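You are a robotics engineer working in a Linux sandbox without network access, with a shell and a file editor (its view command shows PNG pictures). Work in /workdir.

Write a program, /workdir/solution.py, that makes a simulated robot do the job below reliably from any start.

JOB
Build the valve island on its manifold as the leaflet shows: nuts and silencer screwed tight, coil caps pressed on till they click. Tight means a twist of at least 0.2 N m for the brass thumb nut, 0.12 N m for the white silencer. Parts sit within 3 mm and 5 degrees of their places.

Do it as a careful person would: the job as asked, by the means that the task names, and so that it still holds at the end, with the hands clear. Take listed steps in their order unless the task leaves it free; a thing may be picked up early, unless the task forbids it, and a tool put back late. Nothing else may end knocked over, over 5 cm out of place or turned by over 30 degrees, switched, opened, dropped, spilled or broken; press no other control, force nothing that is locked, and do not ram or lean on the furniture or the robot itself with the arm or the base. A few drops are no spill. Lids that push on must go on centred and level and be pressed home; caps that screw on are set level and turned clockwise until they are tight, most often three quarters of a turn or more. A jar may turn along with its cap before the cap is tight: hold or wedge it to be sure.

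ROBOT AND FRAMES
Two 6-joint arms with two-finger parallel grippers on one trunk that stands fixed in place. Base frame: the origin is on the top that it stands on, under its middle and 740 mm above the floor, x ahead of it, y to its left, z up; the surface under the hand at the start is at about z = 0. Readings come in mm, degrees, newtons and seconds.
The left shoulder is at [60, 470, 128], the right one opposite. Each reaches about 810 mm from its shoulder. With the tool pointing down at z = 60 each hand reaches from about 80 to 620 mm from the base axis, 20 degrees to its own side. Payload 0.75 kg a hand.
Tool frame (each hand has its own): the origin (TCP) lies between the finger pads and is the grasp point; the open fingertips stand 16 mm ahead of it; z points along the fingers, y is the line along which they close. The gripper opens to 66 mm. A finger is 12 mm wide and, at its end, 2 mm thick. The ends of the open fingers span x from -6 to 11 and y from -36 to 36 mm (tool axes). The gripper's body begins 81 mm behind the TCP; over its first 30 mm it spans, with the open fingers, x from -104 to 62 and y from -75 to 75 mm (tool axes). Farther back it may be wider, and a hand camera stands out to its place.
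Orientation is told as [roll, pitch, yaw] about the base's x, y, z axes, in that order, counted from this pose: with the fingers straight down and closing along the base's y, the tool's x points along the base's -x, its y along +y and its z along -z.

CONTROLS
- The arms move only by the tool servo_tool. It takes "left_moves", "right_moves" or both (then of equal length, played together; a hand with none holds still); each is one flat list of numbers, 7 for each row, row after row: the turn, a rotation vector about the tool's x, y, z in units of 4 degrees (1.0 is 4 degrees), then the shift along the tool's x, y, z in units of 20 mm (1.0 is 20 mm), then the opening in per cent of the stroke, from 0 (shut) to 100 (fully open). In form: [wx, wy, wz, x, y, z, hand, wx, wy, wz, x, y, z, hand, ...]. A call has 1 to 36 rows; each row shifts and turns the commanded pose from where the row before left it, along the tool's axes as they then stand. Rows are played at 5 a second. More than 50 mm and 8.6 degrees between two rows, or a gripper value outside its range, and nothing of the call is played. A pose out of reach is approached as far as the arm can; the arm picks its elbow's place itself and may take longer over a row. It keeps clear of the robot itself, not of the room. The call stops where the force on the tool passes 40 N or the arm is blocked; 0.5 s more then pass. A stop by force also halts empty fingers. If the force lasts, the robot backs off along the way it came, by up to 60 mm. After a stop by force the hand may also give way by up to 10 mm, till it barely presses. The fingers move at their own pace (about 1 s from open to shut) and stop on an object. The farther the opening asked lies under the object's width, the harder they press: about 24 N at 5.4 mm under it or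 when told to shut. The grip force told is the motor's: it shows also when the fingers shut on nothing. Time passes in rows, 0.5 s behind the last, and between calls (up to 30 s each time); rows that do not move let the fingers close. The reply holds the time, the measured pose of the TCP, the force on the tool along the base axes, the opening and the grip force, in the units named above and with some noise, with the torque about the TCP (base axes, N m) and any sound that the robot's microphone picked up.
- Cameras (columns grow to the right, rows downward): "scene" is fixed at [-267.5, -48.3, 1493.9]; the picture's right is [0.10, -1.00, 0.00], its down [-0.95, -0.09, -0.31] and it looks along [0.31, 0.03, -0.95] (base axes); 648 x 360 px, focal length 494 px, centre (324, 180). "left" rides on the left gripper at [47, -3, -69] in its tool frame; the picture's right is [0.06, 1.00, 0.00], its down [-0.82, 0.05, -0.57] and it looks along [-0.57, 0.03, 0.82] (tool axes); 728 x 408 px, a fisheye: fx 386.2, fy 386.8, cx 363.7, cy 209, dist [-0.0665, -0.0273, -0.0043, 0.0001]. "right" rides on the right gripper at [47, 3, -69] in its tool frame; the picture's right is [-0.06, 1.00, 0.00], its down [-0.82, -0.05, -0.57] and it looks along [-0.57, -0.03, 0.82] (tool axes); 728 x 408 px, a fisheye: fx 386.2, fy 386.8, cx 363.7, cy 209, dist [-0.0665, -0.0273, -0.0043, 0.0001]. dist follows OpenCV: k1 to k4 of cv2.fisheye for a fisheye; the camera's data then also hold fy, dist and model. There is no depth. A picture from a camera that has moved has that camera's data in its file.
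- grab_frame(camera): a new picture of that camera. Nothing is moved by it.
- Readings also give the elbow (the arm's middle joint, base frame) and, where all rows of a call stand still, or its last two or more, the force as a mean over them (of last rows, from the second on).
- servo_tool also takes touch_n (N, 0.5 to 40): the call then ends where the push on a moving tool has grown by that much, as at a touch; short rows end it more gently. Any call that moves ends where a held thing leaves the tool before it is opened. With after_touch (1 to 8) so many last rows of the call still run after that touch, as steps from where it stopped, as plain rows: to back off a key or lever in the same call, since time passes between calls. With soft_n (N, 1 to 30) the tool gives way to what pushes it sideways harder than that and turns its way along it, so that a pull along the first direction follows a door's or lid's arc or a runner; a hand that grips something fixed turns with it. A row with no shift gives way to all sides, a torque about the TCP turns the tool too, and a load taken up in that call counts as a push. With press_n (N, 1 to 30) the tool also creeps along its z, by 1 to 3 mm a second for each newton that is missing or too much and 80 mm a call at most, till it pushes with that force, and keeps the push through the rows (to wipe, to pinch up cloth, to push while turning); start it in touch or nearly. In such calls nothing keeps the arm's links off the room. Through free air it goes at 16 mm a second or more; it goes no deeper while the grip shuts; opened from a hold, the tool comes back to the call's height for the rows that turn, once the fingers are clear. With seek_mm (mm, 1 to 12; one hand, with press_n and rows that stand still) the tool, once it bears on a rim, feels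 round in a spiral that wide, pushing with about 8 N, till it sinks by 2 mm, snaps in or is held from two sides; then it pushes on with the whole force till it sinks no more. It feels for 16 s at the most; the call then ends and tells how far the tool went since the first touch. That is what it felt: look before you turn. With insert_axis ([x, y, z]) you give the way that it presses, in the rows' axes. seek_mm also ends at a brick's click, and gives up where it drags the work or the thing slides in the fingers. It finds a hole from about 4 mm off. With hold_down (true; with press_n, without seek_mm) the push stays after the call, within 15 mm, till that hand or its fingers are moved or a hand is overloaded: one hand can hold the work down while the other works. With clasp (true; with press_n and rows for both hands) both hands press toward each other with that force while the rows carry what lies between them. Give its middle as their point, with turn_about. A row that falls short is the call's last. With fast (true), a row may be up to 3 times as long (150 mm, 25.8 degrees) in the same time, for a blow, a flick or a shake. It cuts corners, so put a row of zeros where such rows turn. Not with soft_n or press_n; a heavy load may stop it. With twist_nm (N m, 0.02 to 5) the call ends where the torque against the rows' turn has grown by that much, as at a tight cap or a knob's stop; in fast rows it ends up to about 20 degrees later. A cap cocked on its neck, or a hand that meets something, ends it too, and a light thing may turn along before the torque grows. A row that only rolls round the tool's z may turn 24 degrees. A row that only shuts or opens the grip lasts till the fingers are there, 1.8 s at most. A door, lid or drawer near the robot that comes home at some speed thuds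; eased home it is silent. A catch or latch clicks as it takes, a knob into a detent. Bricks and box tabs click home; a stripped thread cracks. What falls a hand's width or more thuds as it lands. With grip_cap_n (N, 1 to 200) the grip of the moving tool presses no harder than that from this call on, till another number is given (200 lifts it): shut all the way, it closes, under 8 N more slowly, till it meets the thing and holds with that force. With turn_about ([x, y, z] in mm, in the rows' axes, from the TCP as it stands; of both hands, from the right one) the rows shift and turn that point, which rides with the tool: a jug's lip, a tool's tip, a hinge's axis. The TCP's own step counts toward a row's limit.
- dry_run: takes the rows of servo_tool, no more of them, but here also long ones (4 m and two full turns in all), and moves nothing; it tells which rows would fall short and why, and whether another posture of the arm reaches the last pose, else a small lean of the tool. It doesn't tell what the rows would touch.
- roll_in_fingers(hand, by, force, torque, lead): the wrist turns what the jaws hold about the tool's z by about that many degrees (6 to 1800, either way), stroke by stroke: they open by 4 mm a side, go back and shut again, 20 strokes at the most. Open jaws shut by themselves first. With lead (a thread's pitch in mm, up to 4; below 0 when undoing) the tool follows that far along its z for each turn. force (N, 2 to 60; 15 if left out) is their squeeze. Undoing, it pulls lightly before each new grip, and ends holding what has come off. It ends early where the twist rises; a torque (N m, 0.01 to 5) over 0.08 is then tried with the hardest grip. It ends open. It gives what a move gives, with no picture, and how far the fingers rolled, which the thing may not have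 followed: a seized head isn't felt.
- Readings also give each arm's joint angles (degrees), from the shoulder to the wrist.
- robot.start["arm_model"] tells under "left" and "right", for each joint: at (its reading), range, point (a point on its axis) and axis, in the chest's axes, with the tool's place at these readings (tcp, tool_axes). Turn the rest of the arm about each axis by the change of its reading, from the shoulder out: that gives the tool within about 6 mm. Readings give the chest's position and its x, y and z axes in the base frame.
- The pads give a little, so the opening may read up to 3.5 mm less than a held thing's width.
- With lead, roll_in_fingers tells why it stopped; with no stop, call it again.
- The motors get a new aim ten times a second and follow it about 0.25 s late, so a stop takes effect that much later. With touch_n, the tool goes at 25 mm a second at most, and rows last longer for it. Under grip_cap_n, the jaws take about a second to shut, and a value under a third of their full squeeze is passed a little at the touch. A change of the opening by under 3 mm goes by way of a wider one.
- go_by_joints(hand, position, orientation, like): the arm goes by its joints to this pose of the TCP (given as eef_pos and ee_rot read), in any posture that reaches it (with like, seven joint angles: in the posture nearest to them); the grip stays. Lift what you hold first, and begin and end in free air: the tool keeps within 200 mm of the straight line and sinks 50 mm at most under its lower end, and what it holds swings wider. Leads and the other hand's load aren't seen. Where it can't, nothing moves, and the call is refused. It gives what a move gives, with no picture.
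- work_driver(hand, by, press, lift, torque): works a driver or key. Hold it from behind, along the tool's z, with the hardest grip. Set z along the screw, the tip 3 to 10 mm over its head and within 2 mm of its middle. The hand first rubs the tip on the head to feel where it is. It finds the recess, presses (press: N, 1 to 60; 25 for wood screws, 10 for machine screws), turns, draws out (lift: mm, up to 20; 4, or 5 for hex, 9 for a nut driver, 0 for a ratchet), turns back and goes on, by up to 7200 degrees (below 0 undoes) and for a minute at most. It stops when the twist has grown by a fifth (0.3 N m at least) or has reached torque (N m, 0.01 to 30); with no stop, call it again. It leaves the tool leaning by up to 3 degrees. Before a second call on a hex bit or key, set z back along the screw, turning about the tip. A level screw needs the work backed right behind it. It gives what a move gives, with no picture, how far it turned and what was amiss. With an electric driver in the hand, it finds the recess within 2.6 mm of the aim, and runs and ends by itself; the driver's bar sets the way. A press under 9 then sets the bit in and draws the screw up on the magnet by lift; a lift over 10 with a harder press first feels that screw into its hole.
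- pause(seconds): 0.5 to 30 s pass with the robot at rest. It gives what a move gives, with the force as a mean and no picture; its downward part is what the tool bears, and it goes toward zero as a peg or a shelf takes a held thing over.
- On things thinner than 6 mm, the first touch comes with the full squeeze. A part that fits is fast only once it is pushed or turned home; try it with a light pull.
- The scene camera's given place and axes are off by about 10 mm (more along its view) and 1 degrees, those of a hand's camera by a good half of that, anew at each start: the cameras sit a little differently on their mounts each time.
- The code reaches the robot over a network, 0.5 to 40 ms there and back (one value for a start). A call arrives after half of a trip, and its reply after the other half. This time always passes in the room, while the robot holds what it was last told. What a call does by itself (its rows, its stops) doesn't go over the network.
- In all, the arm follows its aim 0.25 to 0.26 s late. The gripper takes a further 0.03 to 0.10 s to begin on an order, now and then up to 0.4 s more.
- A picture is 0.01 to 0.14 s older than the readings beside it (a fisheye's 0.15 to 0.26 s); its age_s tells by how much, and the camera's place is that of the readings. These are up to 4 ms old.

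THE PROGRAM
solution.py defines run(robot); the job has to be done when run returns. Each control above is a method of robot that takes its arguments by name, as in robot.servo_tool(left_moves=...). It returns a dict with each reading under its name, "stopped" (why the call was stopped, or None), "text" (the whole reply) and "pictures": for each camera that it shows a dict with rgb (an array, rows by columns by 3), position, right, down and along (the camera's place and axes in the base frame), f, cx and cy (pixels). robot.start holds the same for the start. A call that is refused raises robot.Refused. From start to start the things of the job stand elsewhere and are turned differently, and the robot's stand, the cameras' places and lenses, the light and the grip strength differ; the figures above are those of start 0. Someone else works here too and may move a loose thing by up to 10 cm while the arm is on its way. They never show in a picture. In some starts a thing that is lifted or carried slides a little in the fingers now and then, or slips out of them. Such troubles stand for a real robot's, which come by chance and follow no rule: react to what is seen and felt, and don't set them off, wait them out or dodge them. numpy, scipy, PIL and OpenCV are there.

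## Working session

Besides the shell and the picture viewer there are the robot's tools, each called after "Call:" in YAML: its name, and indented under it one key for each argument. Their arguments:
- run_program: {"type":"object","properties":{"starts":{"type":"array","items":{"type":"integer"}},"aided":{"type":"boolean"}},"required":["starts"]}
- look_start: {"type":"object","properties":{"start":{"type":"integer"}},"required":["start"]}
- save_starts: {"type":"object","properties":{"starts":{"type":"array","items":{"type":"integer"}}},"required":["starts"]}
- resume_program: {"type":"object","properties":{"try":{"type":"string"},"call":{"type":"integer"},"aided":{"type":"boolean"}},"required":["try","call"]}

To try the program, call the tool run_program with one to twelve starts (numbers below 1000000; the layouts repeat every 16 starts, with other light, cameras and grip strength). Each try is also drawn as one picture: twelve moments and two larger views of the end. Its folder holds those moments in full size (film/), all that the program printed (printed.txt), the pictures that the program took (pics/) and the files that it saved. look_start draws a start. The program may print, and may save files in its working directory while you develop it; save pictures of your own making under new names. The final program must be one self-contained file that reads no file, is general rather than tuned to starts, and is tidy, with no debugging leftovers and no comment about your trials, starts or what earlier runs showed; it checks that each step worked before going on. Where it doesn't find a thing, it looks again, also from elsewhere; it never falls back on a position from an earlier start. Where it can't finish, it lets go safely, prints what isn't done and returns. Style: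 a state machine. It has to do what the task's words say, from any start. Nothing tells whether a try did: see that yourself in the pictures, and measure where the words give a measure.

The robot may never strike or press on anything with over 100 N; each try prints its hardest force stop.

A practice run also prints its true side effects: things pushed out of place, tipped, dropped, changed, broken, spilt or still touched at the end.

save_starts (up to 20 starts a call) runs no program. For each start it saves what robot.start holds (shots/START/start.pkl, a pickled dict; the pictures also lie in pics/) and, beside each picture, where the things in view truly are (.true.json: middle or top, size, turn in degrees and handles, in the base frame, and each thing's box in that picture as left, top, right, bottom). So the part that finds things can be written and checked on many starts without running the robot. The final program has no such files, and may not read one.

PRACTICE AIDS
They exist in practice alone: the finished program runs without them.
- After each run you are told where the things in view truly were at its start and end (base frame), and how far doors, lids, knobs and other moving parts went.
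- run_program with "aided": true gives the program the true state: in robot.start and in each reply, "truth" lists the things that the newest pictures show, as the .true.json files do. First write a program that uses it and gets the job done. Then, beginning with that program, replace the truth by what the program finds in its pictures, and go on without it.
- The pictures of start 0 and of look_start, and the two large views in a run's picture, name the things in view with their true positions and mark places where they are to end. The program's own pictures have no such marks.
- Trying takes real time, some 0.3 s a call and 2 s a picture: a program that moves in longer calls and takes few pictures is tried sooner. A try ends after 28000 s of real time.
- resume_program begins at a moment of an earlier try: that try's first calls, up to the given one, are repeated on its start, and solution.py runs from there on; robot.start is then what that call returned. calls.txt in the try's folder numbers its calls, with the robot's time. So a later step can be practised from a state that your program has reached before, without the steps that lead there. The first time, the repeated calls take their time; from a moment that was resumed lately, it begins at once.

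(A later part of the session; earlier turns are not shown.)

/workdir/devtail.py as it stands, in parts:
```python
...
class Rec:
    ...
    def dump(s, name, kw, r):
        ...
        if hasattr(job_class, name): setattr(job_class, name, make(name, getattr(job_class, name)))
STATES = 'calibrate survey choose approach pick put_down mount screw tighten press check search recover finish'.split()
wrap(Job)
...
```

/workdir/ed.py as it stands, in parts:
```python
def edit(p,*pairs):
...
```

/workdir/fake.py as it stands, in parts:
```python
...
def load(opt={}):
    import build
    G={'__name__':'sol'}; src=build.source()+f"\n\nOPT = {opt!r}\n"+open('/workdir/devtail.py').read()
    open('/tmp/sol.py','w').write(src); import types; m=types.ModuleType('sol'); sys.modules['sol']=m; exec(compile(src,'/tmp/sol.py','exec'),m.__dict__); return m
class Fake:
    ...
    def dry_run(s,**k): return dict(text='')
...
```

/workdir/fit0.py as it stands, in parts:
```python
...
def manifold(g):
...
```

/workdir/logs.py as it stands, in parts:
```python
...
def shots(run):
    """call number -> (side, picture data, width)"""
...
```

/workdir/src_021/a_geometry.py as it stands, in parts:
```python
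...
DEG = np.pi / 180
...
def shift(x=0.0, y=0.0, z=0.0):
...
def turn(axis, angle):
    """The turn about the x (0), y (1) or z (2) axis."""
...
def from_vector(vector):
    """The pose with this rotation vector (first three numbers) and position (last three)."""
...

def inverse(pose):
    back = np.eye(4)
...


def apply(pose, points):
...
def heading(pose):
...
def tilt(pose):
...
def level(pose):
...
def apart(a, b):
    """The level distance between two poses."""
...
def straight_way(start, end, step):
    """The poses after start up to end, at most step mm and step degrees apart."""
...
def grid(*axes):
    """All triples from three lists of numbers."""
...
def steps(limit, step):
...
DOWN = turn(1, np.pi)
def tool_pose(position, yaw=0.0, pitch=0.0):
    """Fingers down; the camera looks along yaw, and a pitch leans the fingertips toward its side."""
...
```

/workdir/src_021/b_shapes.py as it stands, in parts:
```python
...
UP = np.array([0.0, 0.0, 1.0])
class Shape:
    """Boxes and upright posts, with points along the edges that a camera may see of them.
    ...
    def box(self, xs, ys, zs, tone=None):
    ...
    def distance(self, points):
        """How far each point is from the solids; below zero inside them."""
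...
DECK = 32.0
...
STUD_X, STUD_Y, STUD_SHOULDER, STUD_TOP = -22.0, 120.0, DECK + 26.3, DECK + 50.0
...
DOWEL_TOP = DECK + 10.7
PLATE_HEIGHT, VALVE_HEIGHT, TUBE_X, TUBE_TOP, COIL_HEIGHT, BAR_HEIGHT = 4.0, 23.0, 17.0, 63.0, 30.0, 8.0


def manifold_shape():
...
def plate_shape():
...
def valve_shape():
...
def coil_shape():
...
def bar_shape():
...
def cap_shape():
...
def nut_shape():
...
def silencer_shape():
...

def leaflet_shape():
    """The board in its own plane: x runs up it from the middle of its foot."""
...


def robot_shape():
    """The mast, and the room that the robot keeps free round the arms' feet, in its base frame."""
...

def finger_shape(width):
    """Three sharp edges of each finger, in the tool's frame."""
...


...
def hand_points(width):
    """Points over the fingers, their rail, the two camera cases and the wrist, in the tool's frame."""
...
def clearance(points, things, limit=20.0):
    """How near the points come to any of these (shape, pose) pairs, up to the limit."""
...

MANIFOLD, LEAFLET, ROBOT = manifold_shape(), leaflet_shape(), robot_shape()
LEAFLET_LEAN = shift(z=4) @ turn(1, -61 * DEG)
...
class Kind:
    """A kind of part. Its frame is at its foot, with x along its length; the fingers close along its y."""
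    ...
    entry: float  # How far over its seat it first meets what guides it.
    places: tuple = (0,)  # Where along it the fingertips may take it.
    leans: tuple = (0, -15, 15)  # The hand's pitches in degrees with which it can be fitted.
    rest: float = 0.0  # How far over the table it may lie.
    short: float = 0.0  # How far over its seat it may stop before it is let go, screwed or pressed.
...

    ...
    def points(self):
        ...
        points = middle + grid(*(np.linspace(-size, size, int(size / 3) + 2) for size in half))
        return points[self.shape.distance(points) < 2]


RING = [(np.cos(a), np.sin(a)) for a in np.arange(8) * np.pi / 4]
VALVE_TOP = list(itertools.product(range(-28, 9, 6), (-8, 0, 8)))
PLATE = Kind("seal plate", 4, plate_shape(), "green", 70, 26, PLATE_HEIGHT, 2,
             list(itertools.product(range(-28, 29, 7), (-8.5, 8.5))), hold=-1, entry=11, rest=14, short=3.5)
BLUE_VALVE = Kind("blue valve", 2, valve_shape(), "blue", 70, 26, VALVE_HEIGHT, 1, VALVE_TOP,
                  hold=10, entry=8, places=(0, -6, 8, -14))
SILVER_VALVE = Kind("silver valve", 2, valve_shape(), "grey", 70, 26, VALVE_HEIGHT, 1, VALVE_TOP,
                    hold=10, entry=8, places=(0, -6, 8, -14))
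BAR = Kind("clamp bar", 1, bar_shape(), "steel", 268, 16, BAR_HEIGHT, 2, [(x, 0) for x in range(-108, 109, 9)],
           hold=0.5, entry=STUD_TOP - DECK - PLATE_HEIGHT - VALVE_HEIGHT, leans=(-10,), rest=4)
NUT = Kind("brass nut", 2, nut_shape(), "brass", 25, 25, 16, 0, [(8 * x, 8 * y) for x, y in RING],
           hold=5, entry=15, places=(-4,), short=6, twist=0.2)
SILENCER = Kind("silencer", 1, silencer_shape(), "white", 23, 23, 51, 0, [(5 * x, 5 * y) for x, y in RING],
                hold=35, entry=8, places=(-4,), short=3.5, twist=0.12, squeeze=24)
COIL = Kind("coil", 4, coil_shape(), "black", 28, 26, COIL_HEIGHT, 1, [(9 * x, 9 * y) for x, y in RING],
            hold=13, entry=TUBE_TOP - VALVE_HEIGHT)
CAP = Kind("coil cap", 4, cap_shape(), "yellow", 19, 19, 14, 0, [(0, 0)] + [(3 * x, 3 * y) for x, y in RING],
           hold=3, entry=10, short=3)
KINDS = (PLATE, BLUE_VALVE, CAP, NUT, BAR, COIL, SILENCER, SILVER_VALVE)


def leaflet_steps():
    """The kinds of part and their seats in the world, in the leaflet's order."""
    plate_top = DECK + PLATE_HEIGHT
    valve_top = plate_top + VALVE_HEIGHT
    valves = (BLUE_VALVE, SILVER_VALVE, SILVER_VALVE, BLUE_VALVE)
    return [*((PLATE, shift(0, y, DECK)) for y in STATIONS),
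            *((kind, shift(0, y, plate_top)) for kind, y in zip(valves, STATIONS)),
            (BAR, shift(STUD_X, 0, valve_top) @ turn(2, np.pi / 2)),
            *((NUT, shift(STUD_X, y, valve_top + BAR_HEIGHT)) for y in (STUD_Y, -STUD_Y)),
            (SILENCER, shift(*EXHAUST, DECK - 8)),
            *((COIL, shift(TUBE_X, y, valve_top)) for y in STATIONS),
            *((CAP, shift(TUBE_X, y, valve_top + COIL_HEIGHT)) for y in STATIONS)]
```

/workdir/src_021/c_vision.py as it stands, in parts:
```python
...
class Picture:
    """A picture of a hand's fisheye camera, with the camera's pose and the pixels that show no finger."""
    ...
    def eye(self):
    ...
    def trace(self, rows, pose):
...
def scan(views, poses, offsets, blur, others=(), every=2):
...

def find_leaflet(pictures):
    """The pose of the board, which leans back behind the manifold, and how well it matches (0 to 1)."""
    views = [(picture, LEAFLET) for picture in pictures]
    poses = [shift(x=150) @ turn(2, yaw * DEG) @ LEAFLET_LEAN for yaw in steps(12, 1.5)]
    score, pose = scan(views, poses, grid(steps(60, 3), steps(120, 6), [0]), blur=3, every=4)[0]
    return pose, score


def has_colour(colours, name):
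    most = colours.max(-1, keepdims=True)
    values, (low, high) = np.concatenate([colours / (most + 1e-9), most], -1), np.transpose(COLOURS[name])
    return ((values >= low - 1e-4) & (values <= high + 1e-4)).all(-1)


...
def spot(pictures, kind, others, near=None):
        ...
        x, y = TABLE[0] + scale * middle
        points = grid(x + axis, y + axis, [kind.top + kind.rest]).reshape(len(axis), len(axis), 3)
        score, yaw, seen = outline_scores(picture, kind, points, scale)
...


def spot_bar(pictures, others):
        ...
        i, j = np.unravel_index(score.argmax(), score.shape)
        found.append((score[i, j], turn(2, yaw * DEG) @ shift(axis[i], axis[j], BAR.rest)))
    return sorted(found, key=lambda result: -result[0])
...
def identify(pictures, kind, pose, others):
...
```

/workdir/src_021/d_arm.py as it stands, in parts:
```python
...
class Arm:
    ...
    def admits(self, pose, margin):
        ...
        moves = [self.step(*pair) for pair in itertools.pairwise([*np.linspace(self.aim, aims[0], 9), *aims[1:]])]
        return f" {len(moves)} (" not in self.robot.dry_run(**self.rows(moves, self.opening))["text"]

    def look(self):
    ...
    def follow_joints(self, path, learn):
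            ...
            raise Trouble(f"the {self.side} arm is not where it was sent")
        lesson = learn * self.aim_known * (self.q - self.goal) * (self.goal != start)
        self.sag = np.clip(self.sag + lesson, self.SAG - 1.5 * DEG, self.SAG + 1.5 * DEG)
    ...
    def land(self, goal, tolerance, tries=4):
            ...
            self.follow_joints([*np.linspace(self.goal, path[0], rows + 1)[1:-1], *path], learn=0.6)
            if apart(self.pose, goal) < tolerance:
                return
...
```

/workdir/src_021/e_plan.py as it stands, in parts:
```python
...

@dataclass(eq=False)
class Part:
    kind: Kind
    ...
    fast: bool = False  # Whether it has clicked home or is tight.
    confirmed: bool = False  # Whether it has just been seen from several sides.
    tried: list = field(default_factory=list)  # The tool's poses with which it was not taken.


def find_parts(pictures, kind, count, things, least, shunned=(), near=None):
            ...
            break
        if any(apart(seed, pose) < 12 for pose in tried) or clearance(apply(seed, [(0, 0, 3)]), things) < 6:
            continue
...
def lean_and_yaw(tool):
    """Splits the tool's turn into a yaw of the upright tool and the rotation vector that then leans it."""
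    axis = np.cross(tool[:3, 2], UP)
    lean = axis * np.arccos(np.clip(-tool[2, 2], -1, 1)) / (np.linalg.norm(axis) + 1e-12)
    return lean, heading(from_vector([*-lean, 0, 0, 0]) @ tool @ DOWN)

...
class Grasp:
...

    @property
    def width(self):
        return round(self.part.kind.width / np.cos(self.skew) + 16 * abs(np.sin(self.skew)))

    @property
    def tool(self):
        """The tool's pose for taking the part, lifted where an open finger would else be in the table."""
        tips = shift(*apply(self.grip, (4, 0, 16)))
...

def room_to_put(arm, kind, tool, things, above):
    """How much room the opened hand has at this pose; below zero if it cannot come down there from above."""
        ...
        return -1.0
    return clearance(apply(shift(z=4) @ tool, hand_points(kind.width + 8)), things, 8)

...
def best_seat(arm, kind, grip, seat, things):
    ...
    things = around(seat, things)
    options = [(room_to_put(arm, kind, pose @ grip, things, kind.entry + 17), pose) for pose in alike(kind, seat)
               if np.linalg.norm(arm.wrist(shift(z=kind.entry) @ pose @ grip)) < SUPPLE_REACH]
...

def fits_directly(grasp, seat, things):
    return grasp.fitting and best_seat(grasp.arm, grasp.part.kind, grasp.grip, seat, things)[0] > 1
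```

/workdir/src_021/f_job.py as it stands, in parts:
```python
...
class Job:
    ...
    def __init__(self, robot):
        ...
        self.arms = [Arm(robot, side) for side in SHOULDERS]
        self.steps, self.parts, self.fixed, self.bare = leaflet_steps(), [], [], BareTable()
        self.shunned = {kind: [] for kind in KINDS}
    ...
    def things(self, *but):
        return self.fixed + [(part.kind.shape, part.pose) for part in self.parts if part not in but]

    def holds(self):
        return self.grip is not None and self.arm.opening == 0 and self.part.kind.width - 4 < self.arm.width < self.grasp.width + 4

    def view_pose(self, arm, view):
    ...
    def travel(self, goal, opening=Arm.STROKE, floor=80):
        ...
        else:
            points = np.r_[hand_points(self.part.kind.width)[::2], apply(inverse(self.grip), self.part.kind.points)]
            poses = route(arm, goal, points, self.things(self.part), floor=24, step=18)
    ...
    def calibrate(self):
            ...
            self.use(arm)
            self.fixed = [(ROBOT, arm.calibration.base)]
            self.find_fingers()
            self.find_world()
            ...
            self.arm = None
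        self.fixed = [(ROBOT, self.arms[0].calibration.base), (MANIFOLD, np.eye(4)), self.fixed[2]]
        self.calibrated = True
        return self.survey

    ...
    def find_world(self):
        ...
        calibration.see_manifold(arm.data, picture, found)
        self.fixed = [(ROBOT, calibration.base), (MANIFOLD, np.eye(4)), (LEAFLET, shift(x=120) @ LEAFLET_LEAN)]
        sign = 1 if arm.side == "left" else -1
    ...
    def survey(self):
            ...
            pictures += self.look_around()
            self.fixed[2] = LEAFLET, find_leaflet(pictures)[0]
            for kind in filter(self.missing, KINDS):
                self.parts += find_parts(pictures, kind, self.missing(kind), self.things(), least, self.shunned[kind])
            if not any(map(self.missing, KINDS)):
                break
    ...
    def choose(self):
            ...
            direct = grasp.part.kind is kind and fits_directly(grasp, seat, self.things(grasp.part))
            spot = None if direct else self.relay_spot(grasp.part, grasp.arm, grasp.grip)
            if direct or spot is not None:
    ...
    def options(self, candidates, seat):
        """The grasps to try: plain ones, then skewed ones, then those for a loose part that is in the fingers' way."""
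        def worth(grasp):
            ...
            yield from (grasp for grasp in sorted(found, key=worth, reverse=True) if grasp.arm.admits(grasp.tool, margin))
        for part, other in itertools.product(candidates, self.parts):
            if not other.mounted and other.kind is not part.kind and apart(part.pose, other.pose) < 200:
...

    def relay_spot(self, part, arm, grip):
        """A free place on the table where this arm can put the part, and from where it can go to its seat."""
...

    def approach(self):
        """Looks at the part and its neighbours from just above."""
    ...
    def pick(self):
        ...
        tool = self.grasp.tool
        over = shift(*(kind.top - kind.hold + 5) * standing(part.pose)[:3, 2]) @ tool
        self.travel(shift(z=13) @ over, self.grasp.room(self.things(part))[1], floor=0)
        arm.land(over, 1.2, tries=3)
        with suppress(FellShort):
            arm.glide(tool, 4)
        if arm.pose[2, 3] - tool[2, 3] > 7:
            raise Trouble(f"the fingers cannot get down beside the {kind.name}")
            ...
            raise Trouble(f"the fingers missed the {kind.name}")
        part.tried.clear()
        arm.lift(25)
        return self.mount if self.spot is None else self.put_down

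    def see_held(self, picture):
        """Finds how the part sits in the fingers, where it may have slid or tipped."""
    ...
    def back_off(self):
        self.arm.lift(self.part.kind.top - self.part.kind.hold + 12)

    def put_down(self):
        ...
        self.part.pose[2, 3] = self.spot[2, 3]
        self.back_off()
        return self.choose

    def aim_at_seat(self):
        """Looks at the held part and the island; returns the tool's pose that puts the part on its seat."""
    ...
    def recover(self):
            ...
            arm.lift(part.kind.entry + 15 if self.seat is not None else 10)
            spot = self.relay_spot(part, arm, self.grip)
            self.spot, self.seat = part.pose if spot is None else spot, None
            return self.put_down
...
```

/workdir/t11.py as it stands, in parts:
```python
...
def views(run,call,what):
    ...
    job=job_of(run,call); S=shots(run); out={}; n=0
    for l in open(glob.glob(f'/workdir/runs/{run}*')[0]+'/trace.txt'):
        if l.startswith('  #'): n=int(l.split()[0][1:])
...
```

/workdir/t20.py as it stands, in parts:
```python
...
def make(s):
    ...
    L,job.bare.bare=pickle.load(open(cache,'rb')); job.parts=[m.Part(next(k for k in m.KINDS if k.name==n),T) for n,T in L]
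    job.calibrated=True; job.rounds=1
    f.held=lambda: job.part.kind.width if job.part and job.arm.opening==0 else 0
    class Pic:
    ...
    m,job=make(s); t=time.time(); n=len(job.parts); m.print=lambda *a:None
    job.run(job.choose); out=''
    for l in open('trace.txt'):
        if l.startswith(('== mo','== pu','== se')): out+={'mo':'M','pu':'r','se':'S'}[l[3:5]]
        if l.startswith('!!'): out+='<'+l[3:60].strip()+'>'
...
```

```bash
cd /workdir
python3 - <<'E'
from ed import edit
edit('a_geometry.py',
('''def inverse(pose):''','''def about(point, move):
    """The same move with its turn about this point."""
    return shift(*point) @ move @ shift(*np.negative(point))


def turn_onto(start, end):
    """The rotation vector that takes one unit vector onto another."""
    axis = np.cross(start, end)
    return axis * np.arccos(np.clip(start @ end, -1, 1)) / (np.linalg.norm(axis) + 1e-12)


def inverse(pose):'''))
edit('b_shapes.py',
('''def leaflet_shape():''','''def rest_shape():
    """The wooden rest of the clamp bar, which lies along its x on two cross pieces."""
    shape = Shape(3).box((-79, 79), (-7.6, 7.6), (0, 4.5), "yellow")
    return shape.box((-91, -79), (-20, 20), (0, REST_HEIGHT), "yellow").box((79, 91), (-20, 20), (0, REST_HEIGHT), "yellow")


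def leaflet_shape():'''),
('''PLATE_HEIGHT, VALVE_HEIGHT, TUBE_X, TUBE_TOP, COIL_HEIGHT, BAR_HEIGHT = 4.0, 23.0, 17.0, 63.0, 30.0, 8.0
''','''PLATE_HEIGHT, VALVE_HEIGHT, COIL_HEIGHT, BAR_HEIGHT, REST_HEIGHT = 4.0, 23.0, 30.0, 8.0, 8.0
TUBE_X, TUBE_TOP = 17.0, 63.0
'''),
('MANIFOLD, LEAFLET, ROBOT = manifold_shape(), leaflet_shape(), robot_shape()','MANIFOLD, LEAFLET, BAR_REST, ROBOT = manifold_shape(), leaflet_shape(), rest_shape(), robot_shape()'),
(('    places: tuple = (0,)','    leans:'),'''    handles: tuple  # Where a fallen one can be pinched: x, z, the axis along which the fingers close, and its size there.
    falls: tuple = ()  # How else it can lie, as an axis and degrees; the first is half-way back to upright.
    places: tuple = (0,)  # Where along it the fingertips may take it.
'''),
('    rest: float = 0.0  # How far over the table it may lie.','    raised: float = 0.0  # How far over the table it may lie.'),
(('        return points[self.shape.distance(points) < 2]','KINDS = '),'''        return points[self.shape.distance(points) < 2]

    def lying(self, pose):
        """The part turned as in this pose, with the middle of its body over the origin and touching the table."""
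        x, y, _ = apply(pose, self.top / 2 * UP)
        return shift(-x, -y, -apply(pose, self.points)[:, 2].min()) @ pose

    @functools.cached_property
    def postures(self):
        return [np.eye(4)] + [self.lying(turn(axis, angle * DEG)) for axis, angle in self.falls]


def valve_kind(name, colour):
    return Kind(name, 2, valve_shape(), colour, 70, 26, VALVE_HEIGHT, 1, list(itertools.product(range(-28, 9, 6), (-8, 0, 8))),
                hold=10, entry=8, places=(0, -6, 8, -14), falls=((1, -90), (0, 90), (0, -90), (1, 90), (1, -142)),
                handles=((0, 12, 1, 26), (-18, 12, 1, 26), (18, 12, 1, 26), (TUBE_X, 46, 0, 9), (TUBE_X, 46, 1, 9)))


RING = [(np.cos(a), np.sin(a)) for a in np.arange(8) * np.pi / 4]
PLATE = Kind("seal plate", 4, plate_shape(), "green", 70, 26, PLATE_HEIGHT, 2,
             list(itertools.product(range(-28, 29, 7), (-8.5, 8.5))), hold=-1, entry=11, raised=14, short=3.5,
             handles=((0, 2, 1, 26), (-22, 2, 1, 26), (22, 2, 1, 26), (0, 2, 2, 3), (-22, 2, 2, 3), (22, 2, 2, 3)))
BLUE_VALVE, SILVER_VALVE = valve_kind("blue valve", "blue"), valve_kind("silver valve", "grey")
BAR = Kind("clamp bar", 1, bar_shape(), "steel", 268, 16, BAR_HEIGHT, 2, [(x, 0) for x in range(-108, 109, 9)],
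           hold=0.5, entry=STUD_TOP - DECK - PLATE_HEIGHT - VALVE_HEIGHT, leans=(-10,), raised=4, handles=((0, 4, 1, 16),))
NUT = Kind("brass nut", 2, nut_shape(), "brass", 25, 25, 16, 0, [(8 * x, 8 * y) for x, y in RING],
           hold=5, entry=15, places=(-4,), short=6, twist=0.2, handles=((0, 11, 1, 25),), falls=((1, 90), (1, 50), (1, 180)))
SILENCER = Kind("silencer", 1, silencer_shape(), "white", 23, 23, 51, 0, [(5 * x, 5 * y) for x, y in RING],
                hold=35, entry=8, places=(-4,), short=3.5, twist=0.12, squeeze=24,
                handles=((0, 38, 1, 23),), falls=((1, 90), (1, 180)))
COIL = Kind("coil", 4, coil_shape(), "black", 28, 26, COIL_HEIGHT, 1, [(9 * x, 9 * y) for x, y in RING],
            hold=13, entry=TUBE_TOP - VALVE_HEIGHT, handles=((0, 15, 1, 26), (0, 15, 2, 30)),
            falls=((1, 90), (0, 90), (0, -90), (1, 180), (1, -56)))
CAP = Kind("coil cap", 4, cap_shape(), "yellow", 19, 19, 14, 0, [(0, 0)] + [(3 * x, 3 * y) for x, y in RING],
           hold=3, entry=10, short=3, handles=((0, 7, 1, 19), (0, 7, 2, 14)), falls=((1, 90), (1, 180)))
'''))
import re
s=open('src/c_vision.py').read().replace('kind.rest','kind.raised').replace('BAR.rest','BAR.raised'); open('src/c_vision.py','w').write(s)
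edit('c_vision.py',
(('def find_leaflet(pictures):','def has_colour'),'''def find_leaflet(pictures):
    """The pose of the board, which leans back behind the manifold."""
    poses = [shift(x=150) @ turn(2, yaw * DEG) @ LEAFLET_LEAN for yaw in steps(12, 1.5)]
    return scan([(picture, LEAFLET) for picture in pictures], poses, grid(steps(60, 3), steps(120, 6), [0]), 3, every=4)[0][1]


def find_bar_rest(pictures):
    """The pose of the rest, which lies before the manifold."""
    poses = [shift(x=-125) @ turn(2, (90 + yaw) * DEG) for yaw in steps(6, 2)]
    return scan([(picture, BAR_REST) for picture in pictures], poses, grid(steps(30, 2), steps(40, 2), [0]), 2, every=4)[0][1]


'''))
edit('d_arm.py',
('''        return f" {len(moves)} (" not in self.robot.dry_run(**self.rows(moves, self.opening))["text"]
''','''        text = self.robot.dry_run(**self.rows(moves, self.opening))["text"]
        return f" {len(moves)} (" not in text or "other arm" in text
'''),
('lesson = learn * self.aim_known * (self.q - self.goal) * (self.goal != start)','lesson = learn * (self.aim_known and not self.bears) * (self.q - self.goal) * (self.goal != start)'),
('''    @property
    def shoulder(self):''','''    @property
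    def bears(self):
        """Whether the tool presses down harder than the joints' friction explains."""
        return self.push > 10

    @property
    def shoulder(self):'''),
('            if apart(self.pose, goal) < tolerance:','            if apart(self.pose, goal) < tolerance or self.bears:'))
edit('e_plan.py',
('''    confirmed: bool = False  # Whether it has just been seen from several sides.
''','''    confirmed: bool = False  # Whether it has just been seen from several sides.
    dropped: bool = False  # Whether it may have fallen over.
'''),
('''    axis = np.cross(tool[:3, 2], UP)
    lean = axis * np.arccos(np.clip(-tool[2, 2], -1, 1)) / (np.linalg.norm(axis) + 1e-12)
''','''    lean = turn_onto(-UP, tool[:3, 2])
'''),
(('@dataclass(eq=False)\nclass Grasp:','def room_to_put'),'''def clears_table(tool, width):
    """Whether the fingertips at most touch the table, and the rest of the hand stays well over it."""
    points = apply(tool, hand_points(width))
    return points[:, 2].min() > -3 and points[np.linalg.norm(points - tool[:3, 3], axis=1) > 60, 2].min() > 10


@dataclass(eq=False)
class Grasp:
    """A way to take a part; grip and reach are the tool's poses in the part's frame."""
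    arm: Arm
    part: Part
    grip: np.ndarray  # Once the fingers have straightened the part.
    reach: np.ndarray  # As they come down.
    span: int  # The part's size between them.
    depth: float  # How far they go down beside it.
    score: float
    fitting: bool = False  # Whether the part can be fitted when held so.

    @property
    def width(self):
        square = min(1.0, self.grip[:3, 1] @ self.reach[:3, 1])
        return round(self.span / square + 16 * np.sqrt(1 - square ** 2))

    @property
    def drags(self):
        """Whether the part is taken too far from its middle to be lifted."""
        return self.part.kind is BAR and abs(self.grip[0, 3]) > 25

    @property
    def tool(self):
        """The tool's pose for taking the part, lifted where an open finger would else be in the table."""
        tool = standing(self.part.pose) @ self.reach
        return shift(z=max(0, -apply(tool, hand_points(self.width + 10))[:, 2].min())) @ tool

    def room(self, things):
        """The room round the open hand as it takes the part, and the opening that leaves the most."""
        tool, openings = shift(z=3) @ self.tool, [min(self.width + gap, Arm.STROKE) for gap in (16, 10, 6)]
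        return max((min((each - self.width) / 2, clearance(apply(tool, hand_points(each)), things)), each) for each in openings)

    def landing(self):
        """How to lay the part on the table: upright (0) if the hand can, else half-way there (1), else as it lies (2)."""
        kind = self.part.kind
        for rank, posture in enumerate(kind.postures[:2]):
            for pose in alike(kind, posture) + ([] if kind.falls else alike(kind, kind.lying(DOWN))):
                if abs((pose @ self.grip)[2, 1]) < 0.1 and clears_table(pose @ self.grip, self.span + 8):
                    return rank, pose
        return 2, kind.lying(self.tool @ inverse(self.grip))


def upright_grasps(arm, part, pitches, awkward):
    """Square grasps by the middle; the awkward ones are skewed or off the middle, for parts that are hard to get at."""
    kind, places, skews, hold = part.kind, part.kind.places, (0,), part.kind.hold
    if awkward and kind is BAR:
        places = (-115, -100, -70, -40, 40, 70, 100, 115)
    elif awkward:
        places, hold = (0, -0.28 * kind.length, 0.28 * kind.length), max(hold, kind.top - 10)
        skews = (0, -20, 20, -38, 38) if kind.ends else (0,)
    yaws = np.arange(0, 360, 180 if kind.ends else 30) * DEG
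    for yaw, pitch, place, skew in itertools.product(yaws, sorted({*pitches, *kind.leans}), places, skews):
        along = shift(x=place) @ turn(2, yaw) if kind.ends else turn(2, yaw) @ shift(x=place)
        grip = shift(z=hold + 4 * abs(np.sin(pitch * DEG))) @ along @ turn(1, pitch * DEG) @ DOWN @ shift(*-TIPS)
        cost = abs(pitch) / (8 if pitch in kind.leans else 4) + min(abs(place), 20) / 8 + abs(skew) / 8
        yield Grasp(arm, part, grip, about(apply(grip, TIPS), turn(2, skew * DEG)) @ grip, kind.width, kind.top - hold,
                    -cost, pitch in kind.leans and not awkward)


def fallen_grasps(arm, part):
    """Grasps on the handles of a part that lies anyhow, with the fingers closing level."""
    kind = part.kind
    for (x, z, axis, span), pose in itertools.product(kind.handles, alike(kind, part.pose)):
        middle, across = apply(pose, (x, 0, z)), pose[:3, axis]
        if abs(across[2]) > (0.65 if kind.ends or axis == 2 else 0.27):
            continue
        for sign, pitch in itertools.product((1, -1), steps(60, 7.5)):
            yaw = np.arctan2(-sign * across[0], sign * across[1])
            tool = tool_pose(middle, yaw, pitch * DEG) @ shift(*4 * UP - TIPS)
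            straight = about(middle, from_vector([*turn_onto(sign * across, tool[:3, 1]), 0, 0, 0])) @ part.pose
            grip = inverse(straight) @ tool
            if kind.shape.distance(apply(grip, hand_points(span + 4))).min() > 0.5:
                cost = abs(pitch) / 20 + np.hypot(x, z - kind.top / 2) / 20 + 4 * abs(across[2])
                yield Grasp(arm, part, grip, inverse(part.pose) @ tool, span, 20, -cost, kind is SILENCER and grip[2, 2] < -0.55)


def grasps(arms, part, things, pitches=(0, -15, 15, -30, 30, -45, 45, -60, 60), awkward=False):
    """The ways to take the part where it is, best first."""
    found, things, upright = [], around(part.pose, things, 170 + part.kind.length / 2), tilt(standing(part.pose)) == 0
    for arm in arms:
        for grasp in upright_grasps(arm, part, pitches, awkward) if upright else () if awkward else fallen_grasps(arm, part):
            tool = grasp.tool
            if arm.headroom(tool) > 50 and arm.reaches(tool) and arm.reaches(shift(z=50) @ tool) and clears_table(tool, grasp.span):
                room = grasp.room(things)[0]
                strain = (max(0, abs(arm.calibration.joints(tool)[5]) / DEG - 135) / 10
                          + max(0, np.linalg.norm(arm.wrist(tool)) - 565) / 6)
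                failed = sum(max(0, tool[:3, 0] @ other[:3, 0]) ** 4 for other in part.tried)
                grasp.score += min(room, 6) - strain - 3 * failed
                found += [grasp] if room > 1 else []
    return sorted(found, key=lambda grasp: -grasp.score)


'''),
('''def room_to_put(arm, kind, tool, things, above):''','''def room_to_put(arm, span, tool, things, above):'''),
('hand_points(kind.width + 8)), things, 8)','hand_points(span + 8)), things, 8)'),
('room_to_put(arm, kind, pose @ grip, things, kind.entry + 17)','room_to_put(arm, kind.width, pose @ grip, things, kind.entry + 17)'),
(('def fits_directly(','    return grasp.fitting'),'def fits_directly(grasp, seat, things):\n'),
)
s=open('src/e_plan.py').read()+'''

def detour(grasp, seat, things):
    """How far from its seat this grasp leaves the part: 0 if it fits it, 1 if it moves it, more if it turns it over."""
    if fits_directly(grasp, seat, things):
        return 0
    return 1 if tilt(standing(grasp.part.pose)) == 0 else 2 + grasp.landing()[0]


def drag_spots(grasp, things):
    """The poses to which the bar can be drawn along itself or swung about its far end, nearest first."""
    start, sign = standing(grasp.part.pose), np.sign(grasp.grip[0, 3])
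    least = min(clearance(apply(start, BAR.points), things), 3) - 1
    for pull, swing in sorted(itertools.product(range(0, 140, 20), steps(24, 3)), key=lambda move: move[0] + 5 * abs(move[1])):
        pose = start @ shift(x=sign * pull) @ about((-sign * BAR.length / 2, 0, 0), turn(2, swing * DEG))
        if all(clearance(apply(each, BAR.points), things) > least
               and room_to_put(grasp.arm, BAR.width, each @ grasp.grip, things, 50) > 1 for each in straight_way(start, pose, 10)):
            yield pose


def table_spots(grasp, taker, seat, things, bare):
    """The poses on the bare table where the part can be laid within the reach of the taker, handiest first."""
    arm, kind, posture = grasp.arm, grasp.part.kind, grasp.landing()[1]
    places = grid(np.arange(-330, 120, 8), steps(500, 8), [0])
    places = places[bare.at(places) & (arm.radius(places) > 260) & (taker.radius(places) > 260)]
    far = np.maximum(arm.radius(places), taker.radius(places))
    ways = np.linalg.norm(places - seat[:3, 3], axis=1) + np.linalg.norm(places - grasp.part.pose[:3, 3], axis=1)
    places = places[far < 600][np.argsort((np.maximum(far, 500) + 0.1 * ways)[far < 600])]
    outline, margin = grid(steps(kind.length / 2 + 3, 3), steps(kind.width / 2 + 9, 3), [0]), 40 if grasp.part.dropped else 15
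    for place, yaw in itertools.product(places, np.arange(0, 360, 30) * DEG):
        pose = shift(*place) @ turn(2, yaw)
        if (bare.at(apply(pose, outline)).all() and clearance(apply(pose @ posture, kind.points), things, 50) > margin
                and room_to_put(arm, grasp.span, pose @ posture @ grasp.grip, things, 60) > 5):
            yield pose @ posture
'''
open('src/e_plan.py','w').write(s)
edit('b_shapes.py',('def finger_shape(width):','''TIPS = np.array([4.0, 0.0, 16.0])  # The point between the fingertips, in the tool's frame.


def finger_shape(width):'''))
edit('f_job.py',
('''        return self.grip is not None and self.arm.opening == 0 and self.part.kind.width - 4 < self.arm.width < self.grasp.width + 4
''','''        return (self.grip is not None and self.arm.opening == 0
                and max(self.grasp.span - 4, 1) < self.arm.width < self.grasp.width + 4)
'''),
('hand_points(self.part.kind.width)[::2]','hand_points(self.grasp.span)[::2]'),
('''        self.steps, self.parts, self.fixed, self.bare = leaflet_steps(), [], [], BareTable()''','''        self.steps, self.parts, self.fixed, self.bare = leaflet_steps(), [], {}, BareTable()'''),
('''        return self.fixed + [(part.kind.shape, part.pose) for part in self.parts if part not in but]''',
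 '''        return [*self.fixed.items(), *((part.kind.shape, part.pose) for part in self.parts if part not in but)]'''),
('''            self.fixed = [(ROBOT, arm.calibration.base)]
''','''            self.fixed = {ROBOT: arm.calibration.base}
'''),
('''        self.fixed = [(ROBOT, self.arms[0].calibration.base), (MANIFOLD, np.eye(4)), self.fixed[2]]
        self.calibrated = True
''','''        self.fixed[ROBOT], self.calibrated = self.arms[0].calibration.base, True
'''),
('self.fixed = [(ROBOT, calibration.base), (MANIFOLD, np.eye(4)), (LEAFLET, shift(x=120) @ LEAFLET_LEAN)]','self.fixed = {ROBOT: calibration.base, MANIFOLD: np.eye(4), LEAFLET: shift(x=120) @ LEAFLET_LEAN}'),
('''            self.fixed[2] = LEAFLET, find_leaflet(pictures)[0]
''','''            self.fixed[LEAFLET] = find_leaflet(pictures)
'''),
('''        for kind in filter(self.missing, KINDS):
            self.shunned[kind].clear()
''','''        self.fixed[BAR_REST] = find_bar_rest(pictures)
        for kind in filter(self.missing, KINDS):
            self.shunned[kind].clear()
'''),
('spot = None if direct else self.relay_spot(grasp.part, grasp.arm, grasp.grip)','spot = None if direct else self.relay_spot(grasp)'),
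(('        """The grasps to try: plain ones','        for part, other in itertools.product(candidates'),'''        """The grasps to try: plain ones, then awkward ones, then those for a loose part that is in the fingers' way."""
        def worth(grasp):
            part = grasp.part
            return (grasp.score - 20 * detour(grasp, seat, self.things(part)) + 100 * part.dropped
                    + 3 * (part is self.part) - apart(part.pose, seat) / 200)

        for awkward, margin in ((False, 6), (True, 6), (True, 1), (True, -3)):
            found = [grasp for part in candidates for grasp in grasps(self.arms, part, self.things(part), awkward=awkward)]
            yield from (grasp for grasp in sorted(found, key=worth, reverse=True) if grasp.arm.admits(grasp.tool, margin))
'''),
(('    def relay_spot(self','    def approach(self)'),'''    def relay_spot(self, grasp):
        """A pose in which the arm can lay the part down, and from which there is a shorter way to its seat."""
        kind, things = grasp.part.kind, self.things(grasp.part)
        seat = next(seat for each, seat in self.steps if each is kind)
        now = max(1, detour(grasp, seat, things))
        taker = min(self.arms, key=lambda arm: arm.radius(seat[:3, 3])) if now == 1 else grasp.arm
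        spots = drag_spots(grasp, things) if grasp.drags else table_spots(grasp, taker, seat, things, self.bare)
        if kind is BAR and not grasp.drags:
            rests = alike(BAR, shift(z=REST_HEIGHT) @ self.fixed[BAR_REST] @ grasp.landing()[1])
            spots = itertools.chain((pose for pose in rests if room_to_put(grasp.arm, BAR.width, pose @ grasp.grip, things, 60) > 3
                                     and clearance(apply(shift(z=3) @ pose, BAR.points), things) > 2), spots)
        for pose in itertools.islice(spots, 60):
            takers = self.arms if kind is BAR else [taker]
            if any(each.score > 2.5 - now and detour(each, seat, things) < now for each in grasps(takers, Part(kind, pose), things, ())):
                return pose
        return None

'''),
('''        over = shift(*(kind.top - kind.hold + 5) * standing(part.pose)[:3, 2]) @ tool
''','''        over = shift(z=self.grasp.depth + 5) @ tool
'''),
('''        with suppress(FellShort):
            arm.glide(tool, 4)
''','''        if not arm.bears:
            with suppress(FellShort):
                arm.glide(tool, 4)
'''),
('''        part.tried.clear()
        arm.lift(25)
''','''        part.tried.clear()
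        if self.grasp.drags:
            return self.drag
        arm.lift(25)
'''),
('''        self.arm.lift(self.part.kind.top - self.part.kind.hold + 12)
''','''        self.arm.lift(self.grasp.depth + 12)

    def drag(self):
        """Lifts the bar's end a little and draws it to where the middle is free."""
        for pose, height in ((standing(self.part.pose), 6), (self.spot, 6), (self.spot, 0)):
            self.arm.glide(shift(z=height) @ pose @ self.grip, 4)
        self.let_go()
        self.back_off()
        return self.search
'''),
('''        self.back_off()
        return self.choose

    def aim_at_seat''','''        self.back_off()
        return self.search if self.part.dropped else self.choose

    def aim_at_seat'''),
('''            spot = self.relay_spot(part, arm, self.grip)
''','''            spot = self.relay_spot(self.grasp)
'''),
)
E
grep -n "back_off\|16) \* UP\|-4, 0, -16\|(4, 0, 1" src/*.py; cat t20.py | grep -n "fixed\|admits"
```

```text
src/e_plan.py:239:    pose = tool_pose(seat[:3, 3] + (kind.hold + 16) * UP)
src/f_job.py:302:        views, pose, pads = [(picture, kind.shape)], tool @ inverse(self.grip), tool @ shift(4, 0, 12)
src/f_job.py:320:    def back_off(self):
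src/f_job.py:328:        self.back_off()
src/f_job.py:338:        self.back_off()
src/f_job.py:382:        self.back_off()
src/f_job.py:436:        self.back_off()
src/f_job.py:442:        top = shift(*self.seat[:3, 3] + CAP.top * UP - arm.meant[:3, 3]) @ arm.meant @ shift(-4, 0, -16)
11:    job.fixed=[(m.ROBOT,job.arms[0].calibration.base),(m.MANIFOLD,np.eye(4)),(m.LEAFLET,m.find_leaflet(P)[0])]
26:    def admits(a,pose,opening):
28:    m.Arm.admits=admits
```

```bash
cd /workdir && python3 - <<'E'
from ed import edit
edit('e_plan.py',('or clearance(apply(seed, [(0, 0, 3)]), things) < 6:','or kind is not BAR and clearance(apply(seed, [3 * UP]), things) < 6:'))
edit('f_job.py',('arm.meant @ shift(-4, 0, -16)','arm.meant @ shift(*-TIPS)'))
edit('/workdir/t20.py',("job.fixed=[(m.ROBOT,job.arms[0].calibration.base),(m.MANIFOLD,np.eye(4)),(m.LEAFLET,m.find_leaflet(P)[0])]","job.fixed={m.ROBOT:job.arms[0].calibration.base,m.MANIFOLD:np.eye(4),m.LEAFLET:m.find_leaflet(P)}"),
("    job.calibrated=True;","    job.fixed[m.BAR_REST]=m.find_bar_rest(P); job.calibrated=True;"),
("f.held=lambda: job.part.kind.width if","f.held=lambda: job.grasp.span if"),
("if l.startswith(('== mo','== pu','== se')): out+={'mo':'M','pu':'r','se':'S'}[l[3:5]]","if l.startswith(('== mo','== pu','== se','== dr')): out+={'mo':'M','pu':'r','se':'S','dr':'D'}[l[3:5]]"),
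("    job.run(job.choose); out=''","    if os.environ.get('ONLY'): job.steps=[job.steps[i] for i in eval(os.environ['ONLY'])]\n    job.run(job.choose); out=''"))
edit('/workdir/devtail.py',("pick put_down","pick drag put_down"))
E
cat > t27.py <<'E'
# bar approach pictures -> cache
from t11 import *
out=[]
for d in sorted(glob.glob('/workdir/runs/0[12][0-9]_*')):
    run=d.split('/')[-1]
    if int(run[:3])<17 or not glob.glob(d+'/trace.txt'): continue
    st=[(x[1],int(x[2]),x[3]) for x in re.finditer(r'== (\w+) @(\d+) real \d+ cpu \d+ ?([a-z ]*)',open(d+'/trace.txt').read())]
    S=None
    for (a,n,k),(_,n2,_) in zip(st,st[1:]):
        if a in('approach','search') and 'bar' in k:
            S=S or shots(run)
            try: job=job_of(run,n)
            except Exception as e: print(run,n,repr(e)[:60]); continue
            if job.part is None: continue
            P=[]
            for c in range(n+1,n2+1):
                if c in S:
                    h,dd,w=S[c]; cal=next(x for x in job.arms if x.side==h).calibration; P.append((dd,cal.tool(cal.joints_in(dd))@cal.mount,cal.mount,w,cal.grey))
            if P: out.append((run,a,n,job.part.pose,P))
pickle.dump(out,open('v/bar.pkl','wb')); print(len(out))
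E
timeout 500 python3 t27.py
cat > t28.py <<'E'
from dev import *
from e_plan import *
oth=[(MANIFOLD,np.eye(4))]; ims=[]
for run,a,n,T,P in pickle.load(open('v/bar.pkl','rb')):
    if a!='approach': continue
    P=[Picture(*p) for p in P]; t=time.time(); f=identify(P,BAR,T,oth); c=apply(f.pose,4*UP); c0=apply(T,4*UP)
    print(run,n,len(P),f'{f.support:.2f}',f.points,c,round(heading(f.pose)/DEG,1),'tilt',round(tilt(f.pose)/DEG,1),'from',c0,round(tilt(T)/DEG),round(time.time()-t,1))
E
timeout 300 python3 t28.py
```

```text
50
017_start1 332 2 0.81 251 [-156.8    40.19    6.18] 88.7 tilt 5.1 from [-154.98   37.69    6.57] 21 1.8
017_start5 255 2 0.74 189 [-116.16   -3.52   12.58] 85.8 tilt 2.0 from [-117.1    -3.39   13.25] 2 1.5
017_start6 258 2 0.96 209 [-133.64   17.93   11.79] 90.2 tilt 1.2 from [-133.9    17.87   12.23] 1 1.4
020_start16 364 2 0.90 224 [-130.55   44.63   10.13] 68.5 tilt 3.0 from [-130.55   44.69    8.73] 3 1.7
020_start18 344 2 0.93 187 [-137.7    17.28   11.87] 92.4 tilt 0.8 from [-137.85   18.42   11.48] 1 1.5
020_start18 371 2 0.82 183 [-139.06   20.4    13.95] 92.7 tilt 0.5 from [-137.75   18.42    9.51] 2 1.5
020_start19 260 2 0.68 237 [-103.11  -21.11    8.28] 77.7 tilt 2.5 from [-103.01  -19.76   10.88] 3 1.6
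020_start21 262 2 0.89 193 [-116.61   -3.97   11.5 ] 85.5 tilt 1.2 from [-116.94   -2.22   12.48] 1 1.6
020_start22 299 2 0.86 196 [-133.6    18.23   12.42] 90.4 tilt 0.9 from [-133.86   18.14   13.66] 1 1.5
020_start23 350 2 0.78 189 [-120.89   -2.3     9.53] 92.4 tilt 1.0 from [-123.18   -1.64   12.06] 2 1.5
021_start20 142 2 0.63 211 [-86.89 -28.79  12.02] 83.4 tilt 0.6 from [-89.84 -21.73   6.68] 1 1.5
021_start25 139 2 0.85 295 [-71.48 -79.38   5.88] 97.4 tilt 1.3 from [-71.35 -78.02   3.14] 1 2.1
021_start25 166 1 0.00 131 [128.98  43.63   8.02] 91.9 tilt 60.6 from [120.4   36.04   5.67] 29 0.8
021_start25 253 2 0.39 245 [154.15 207.52  13.88] 2.3 tilt 28.1 from [161.85 207.23  11.36] 28 1.3
021_start25 280 1 0.10 140 [279.   112.31   8.91] 4.2 tilt 3.6 from [259.45 119.7    4.56] 30 0.9
021_start25 295 1 0.12 137 [277.14 111.28   8.16] 10.9 tilt 2.8 from [259.26 120.2    4.85] 30 0.8
021_start4 139 2 0.90 222 [-89.73 -23.57   6.2 ] 83.5 tilt 30.5 from [-89.62 -22.44   7.37] 29 1.5
021_start4 166 2 0.73 354 [-91.34 -23.21   9.52] 83.5 tilt 33.4 from [-89.4  -22.71   7.21] 33 2.1
021_start4 221 2 0.72 245 [-94.51 -20.31   7.43] 87.7 tilt 28.2 from [-93.39  -6.26   3.54] 4 1.3
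021_start4 228 2 0.86 218 [-94.81 -20.79   5.96] 87.8 tilt 31.5 from [-94.51 -20.31   7.43] 28 1.2
021_start4 237 2 0.79 385 [-93.84 -20.53   7.24] 87.7 tilt 34.0 from [-94.81 -20.79   5.96] 31 1.9
021_start4 244 2 0.79 317 [-95.96 -19.47  10.1 ] 87.7 tilt 35.5 from [-93.84 -20.53   7.24] 34 1.6
021_start4 311 2 0.77 374 [-96.06 -20.39   5.24] 90.2 tilt 34.0 from [-97.72 -21.01   8.13] 33 1.6
021_start4 374 2 0.89 271 [-96.56 -21.48   4.76] 90.0 tilt 28.1 from [-96.36  -8.1    7.37] 28 1.4
021_start4 383 2 0.93 218 [-96.94 -20.65   3.96] 90.1 tilt 29.6 from [-96.56 -21.48   4.76] 28 1.2
021_start4 390 2 0.78 382 [-95.79 -19.19   5.85] 90.0 tilt 32.2 from [-96.94 -20.65   3.96] 30 1.9
021_start9 101 2 0.87 406 [-71.14 -78.91   4.3 ] 97.0 tilt 1.7 from [-71.94 -77.23   4.82] 2 2.1
021_start9 196 2 0.26 280 [171.23 210.57   6.33] -1.1 tilt 5.7 from [161.48 205.44  10.45] 3 1.6
021_start9 290 2 0.31 269 [332.71 202.1   10.73] 176.7 tilt 24.2 from [339.98 198.17   6.6 ] 27 1.4
021_start9 376 2 0.14 264 [337.83 199.03   0.9 ] -4.8 tilt 7.2 from [351.64 196.74   5.33] 26 1.3
021_start9 538 2 0.19 252 [338.08 201.4    8.14] 177.2 tilt 26.6 from [346.04 197.98   7.15] 26 1.2
```

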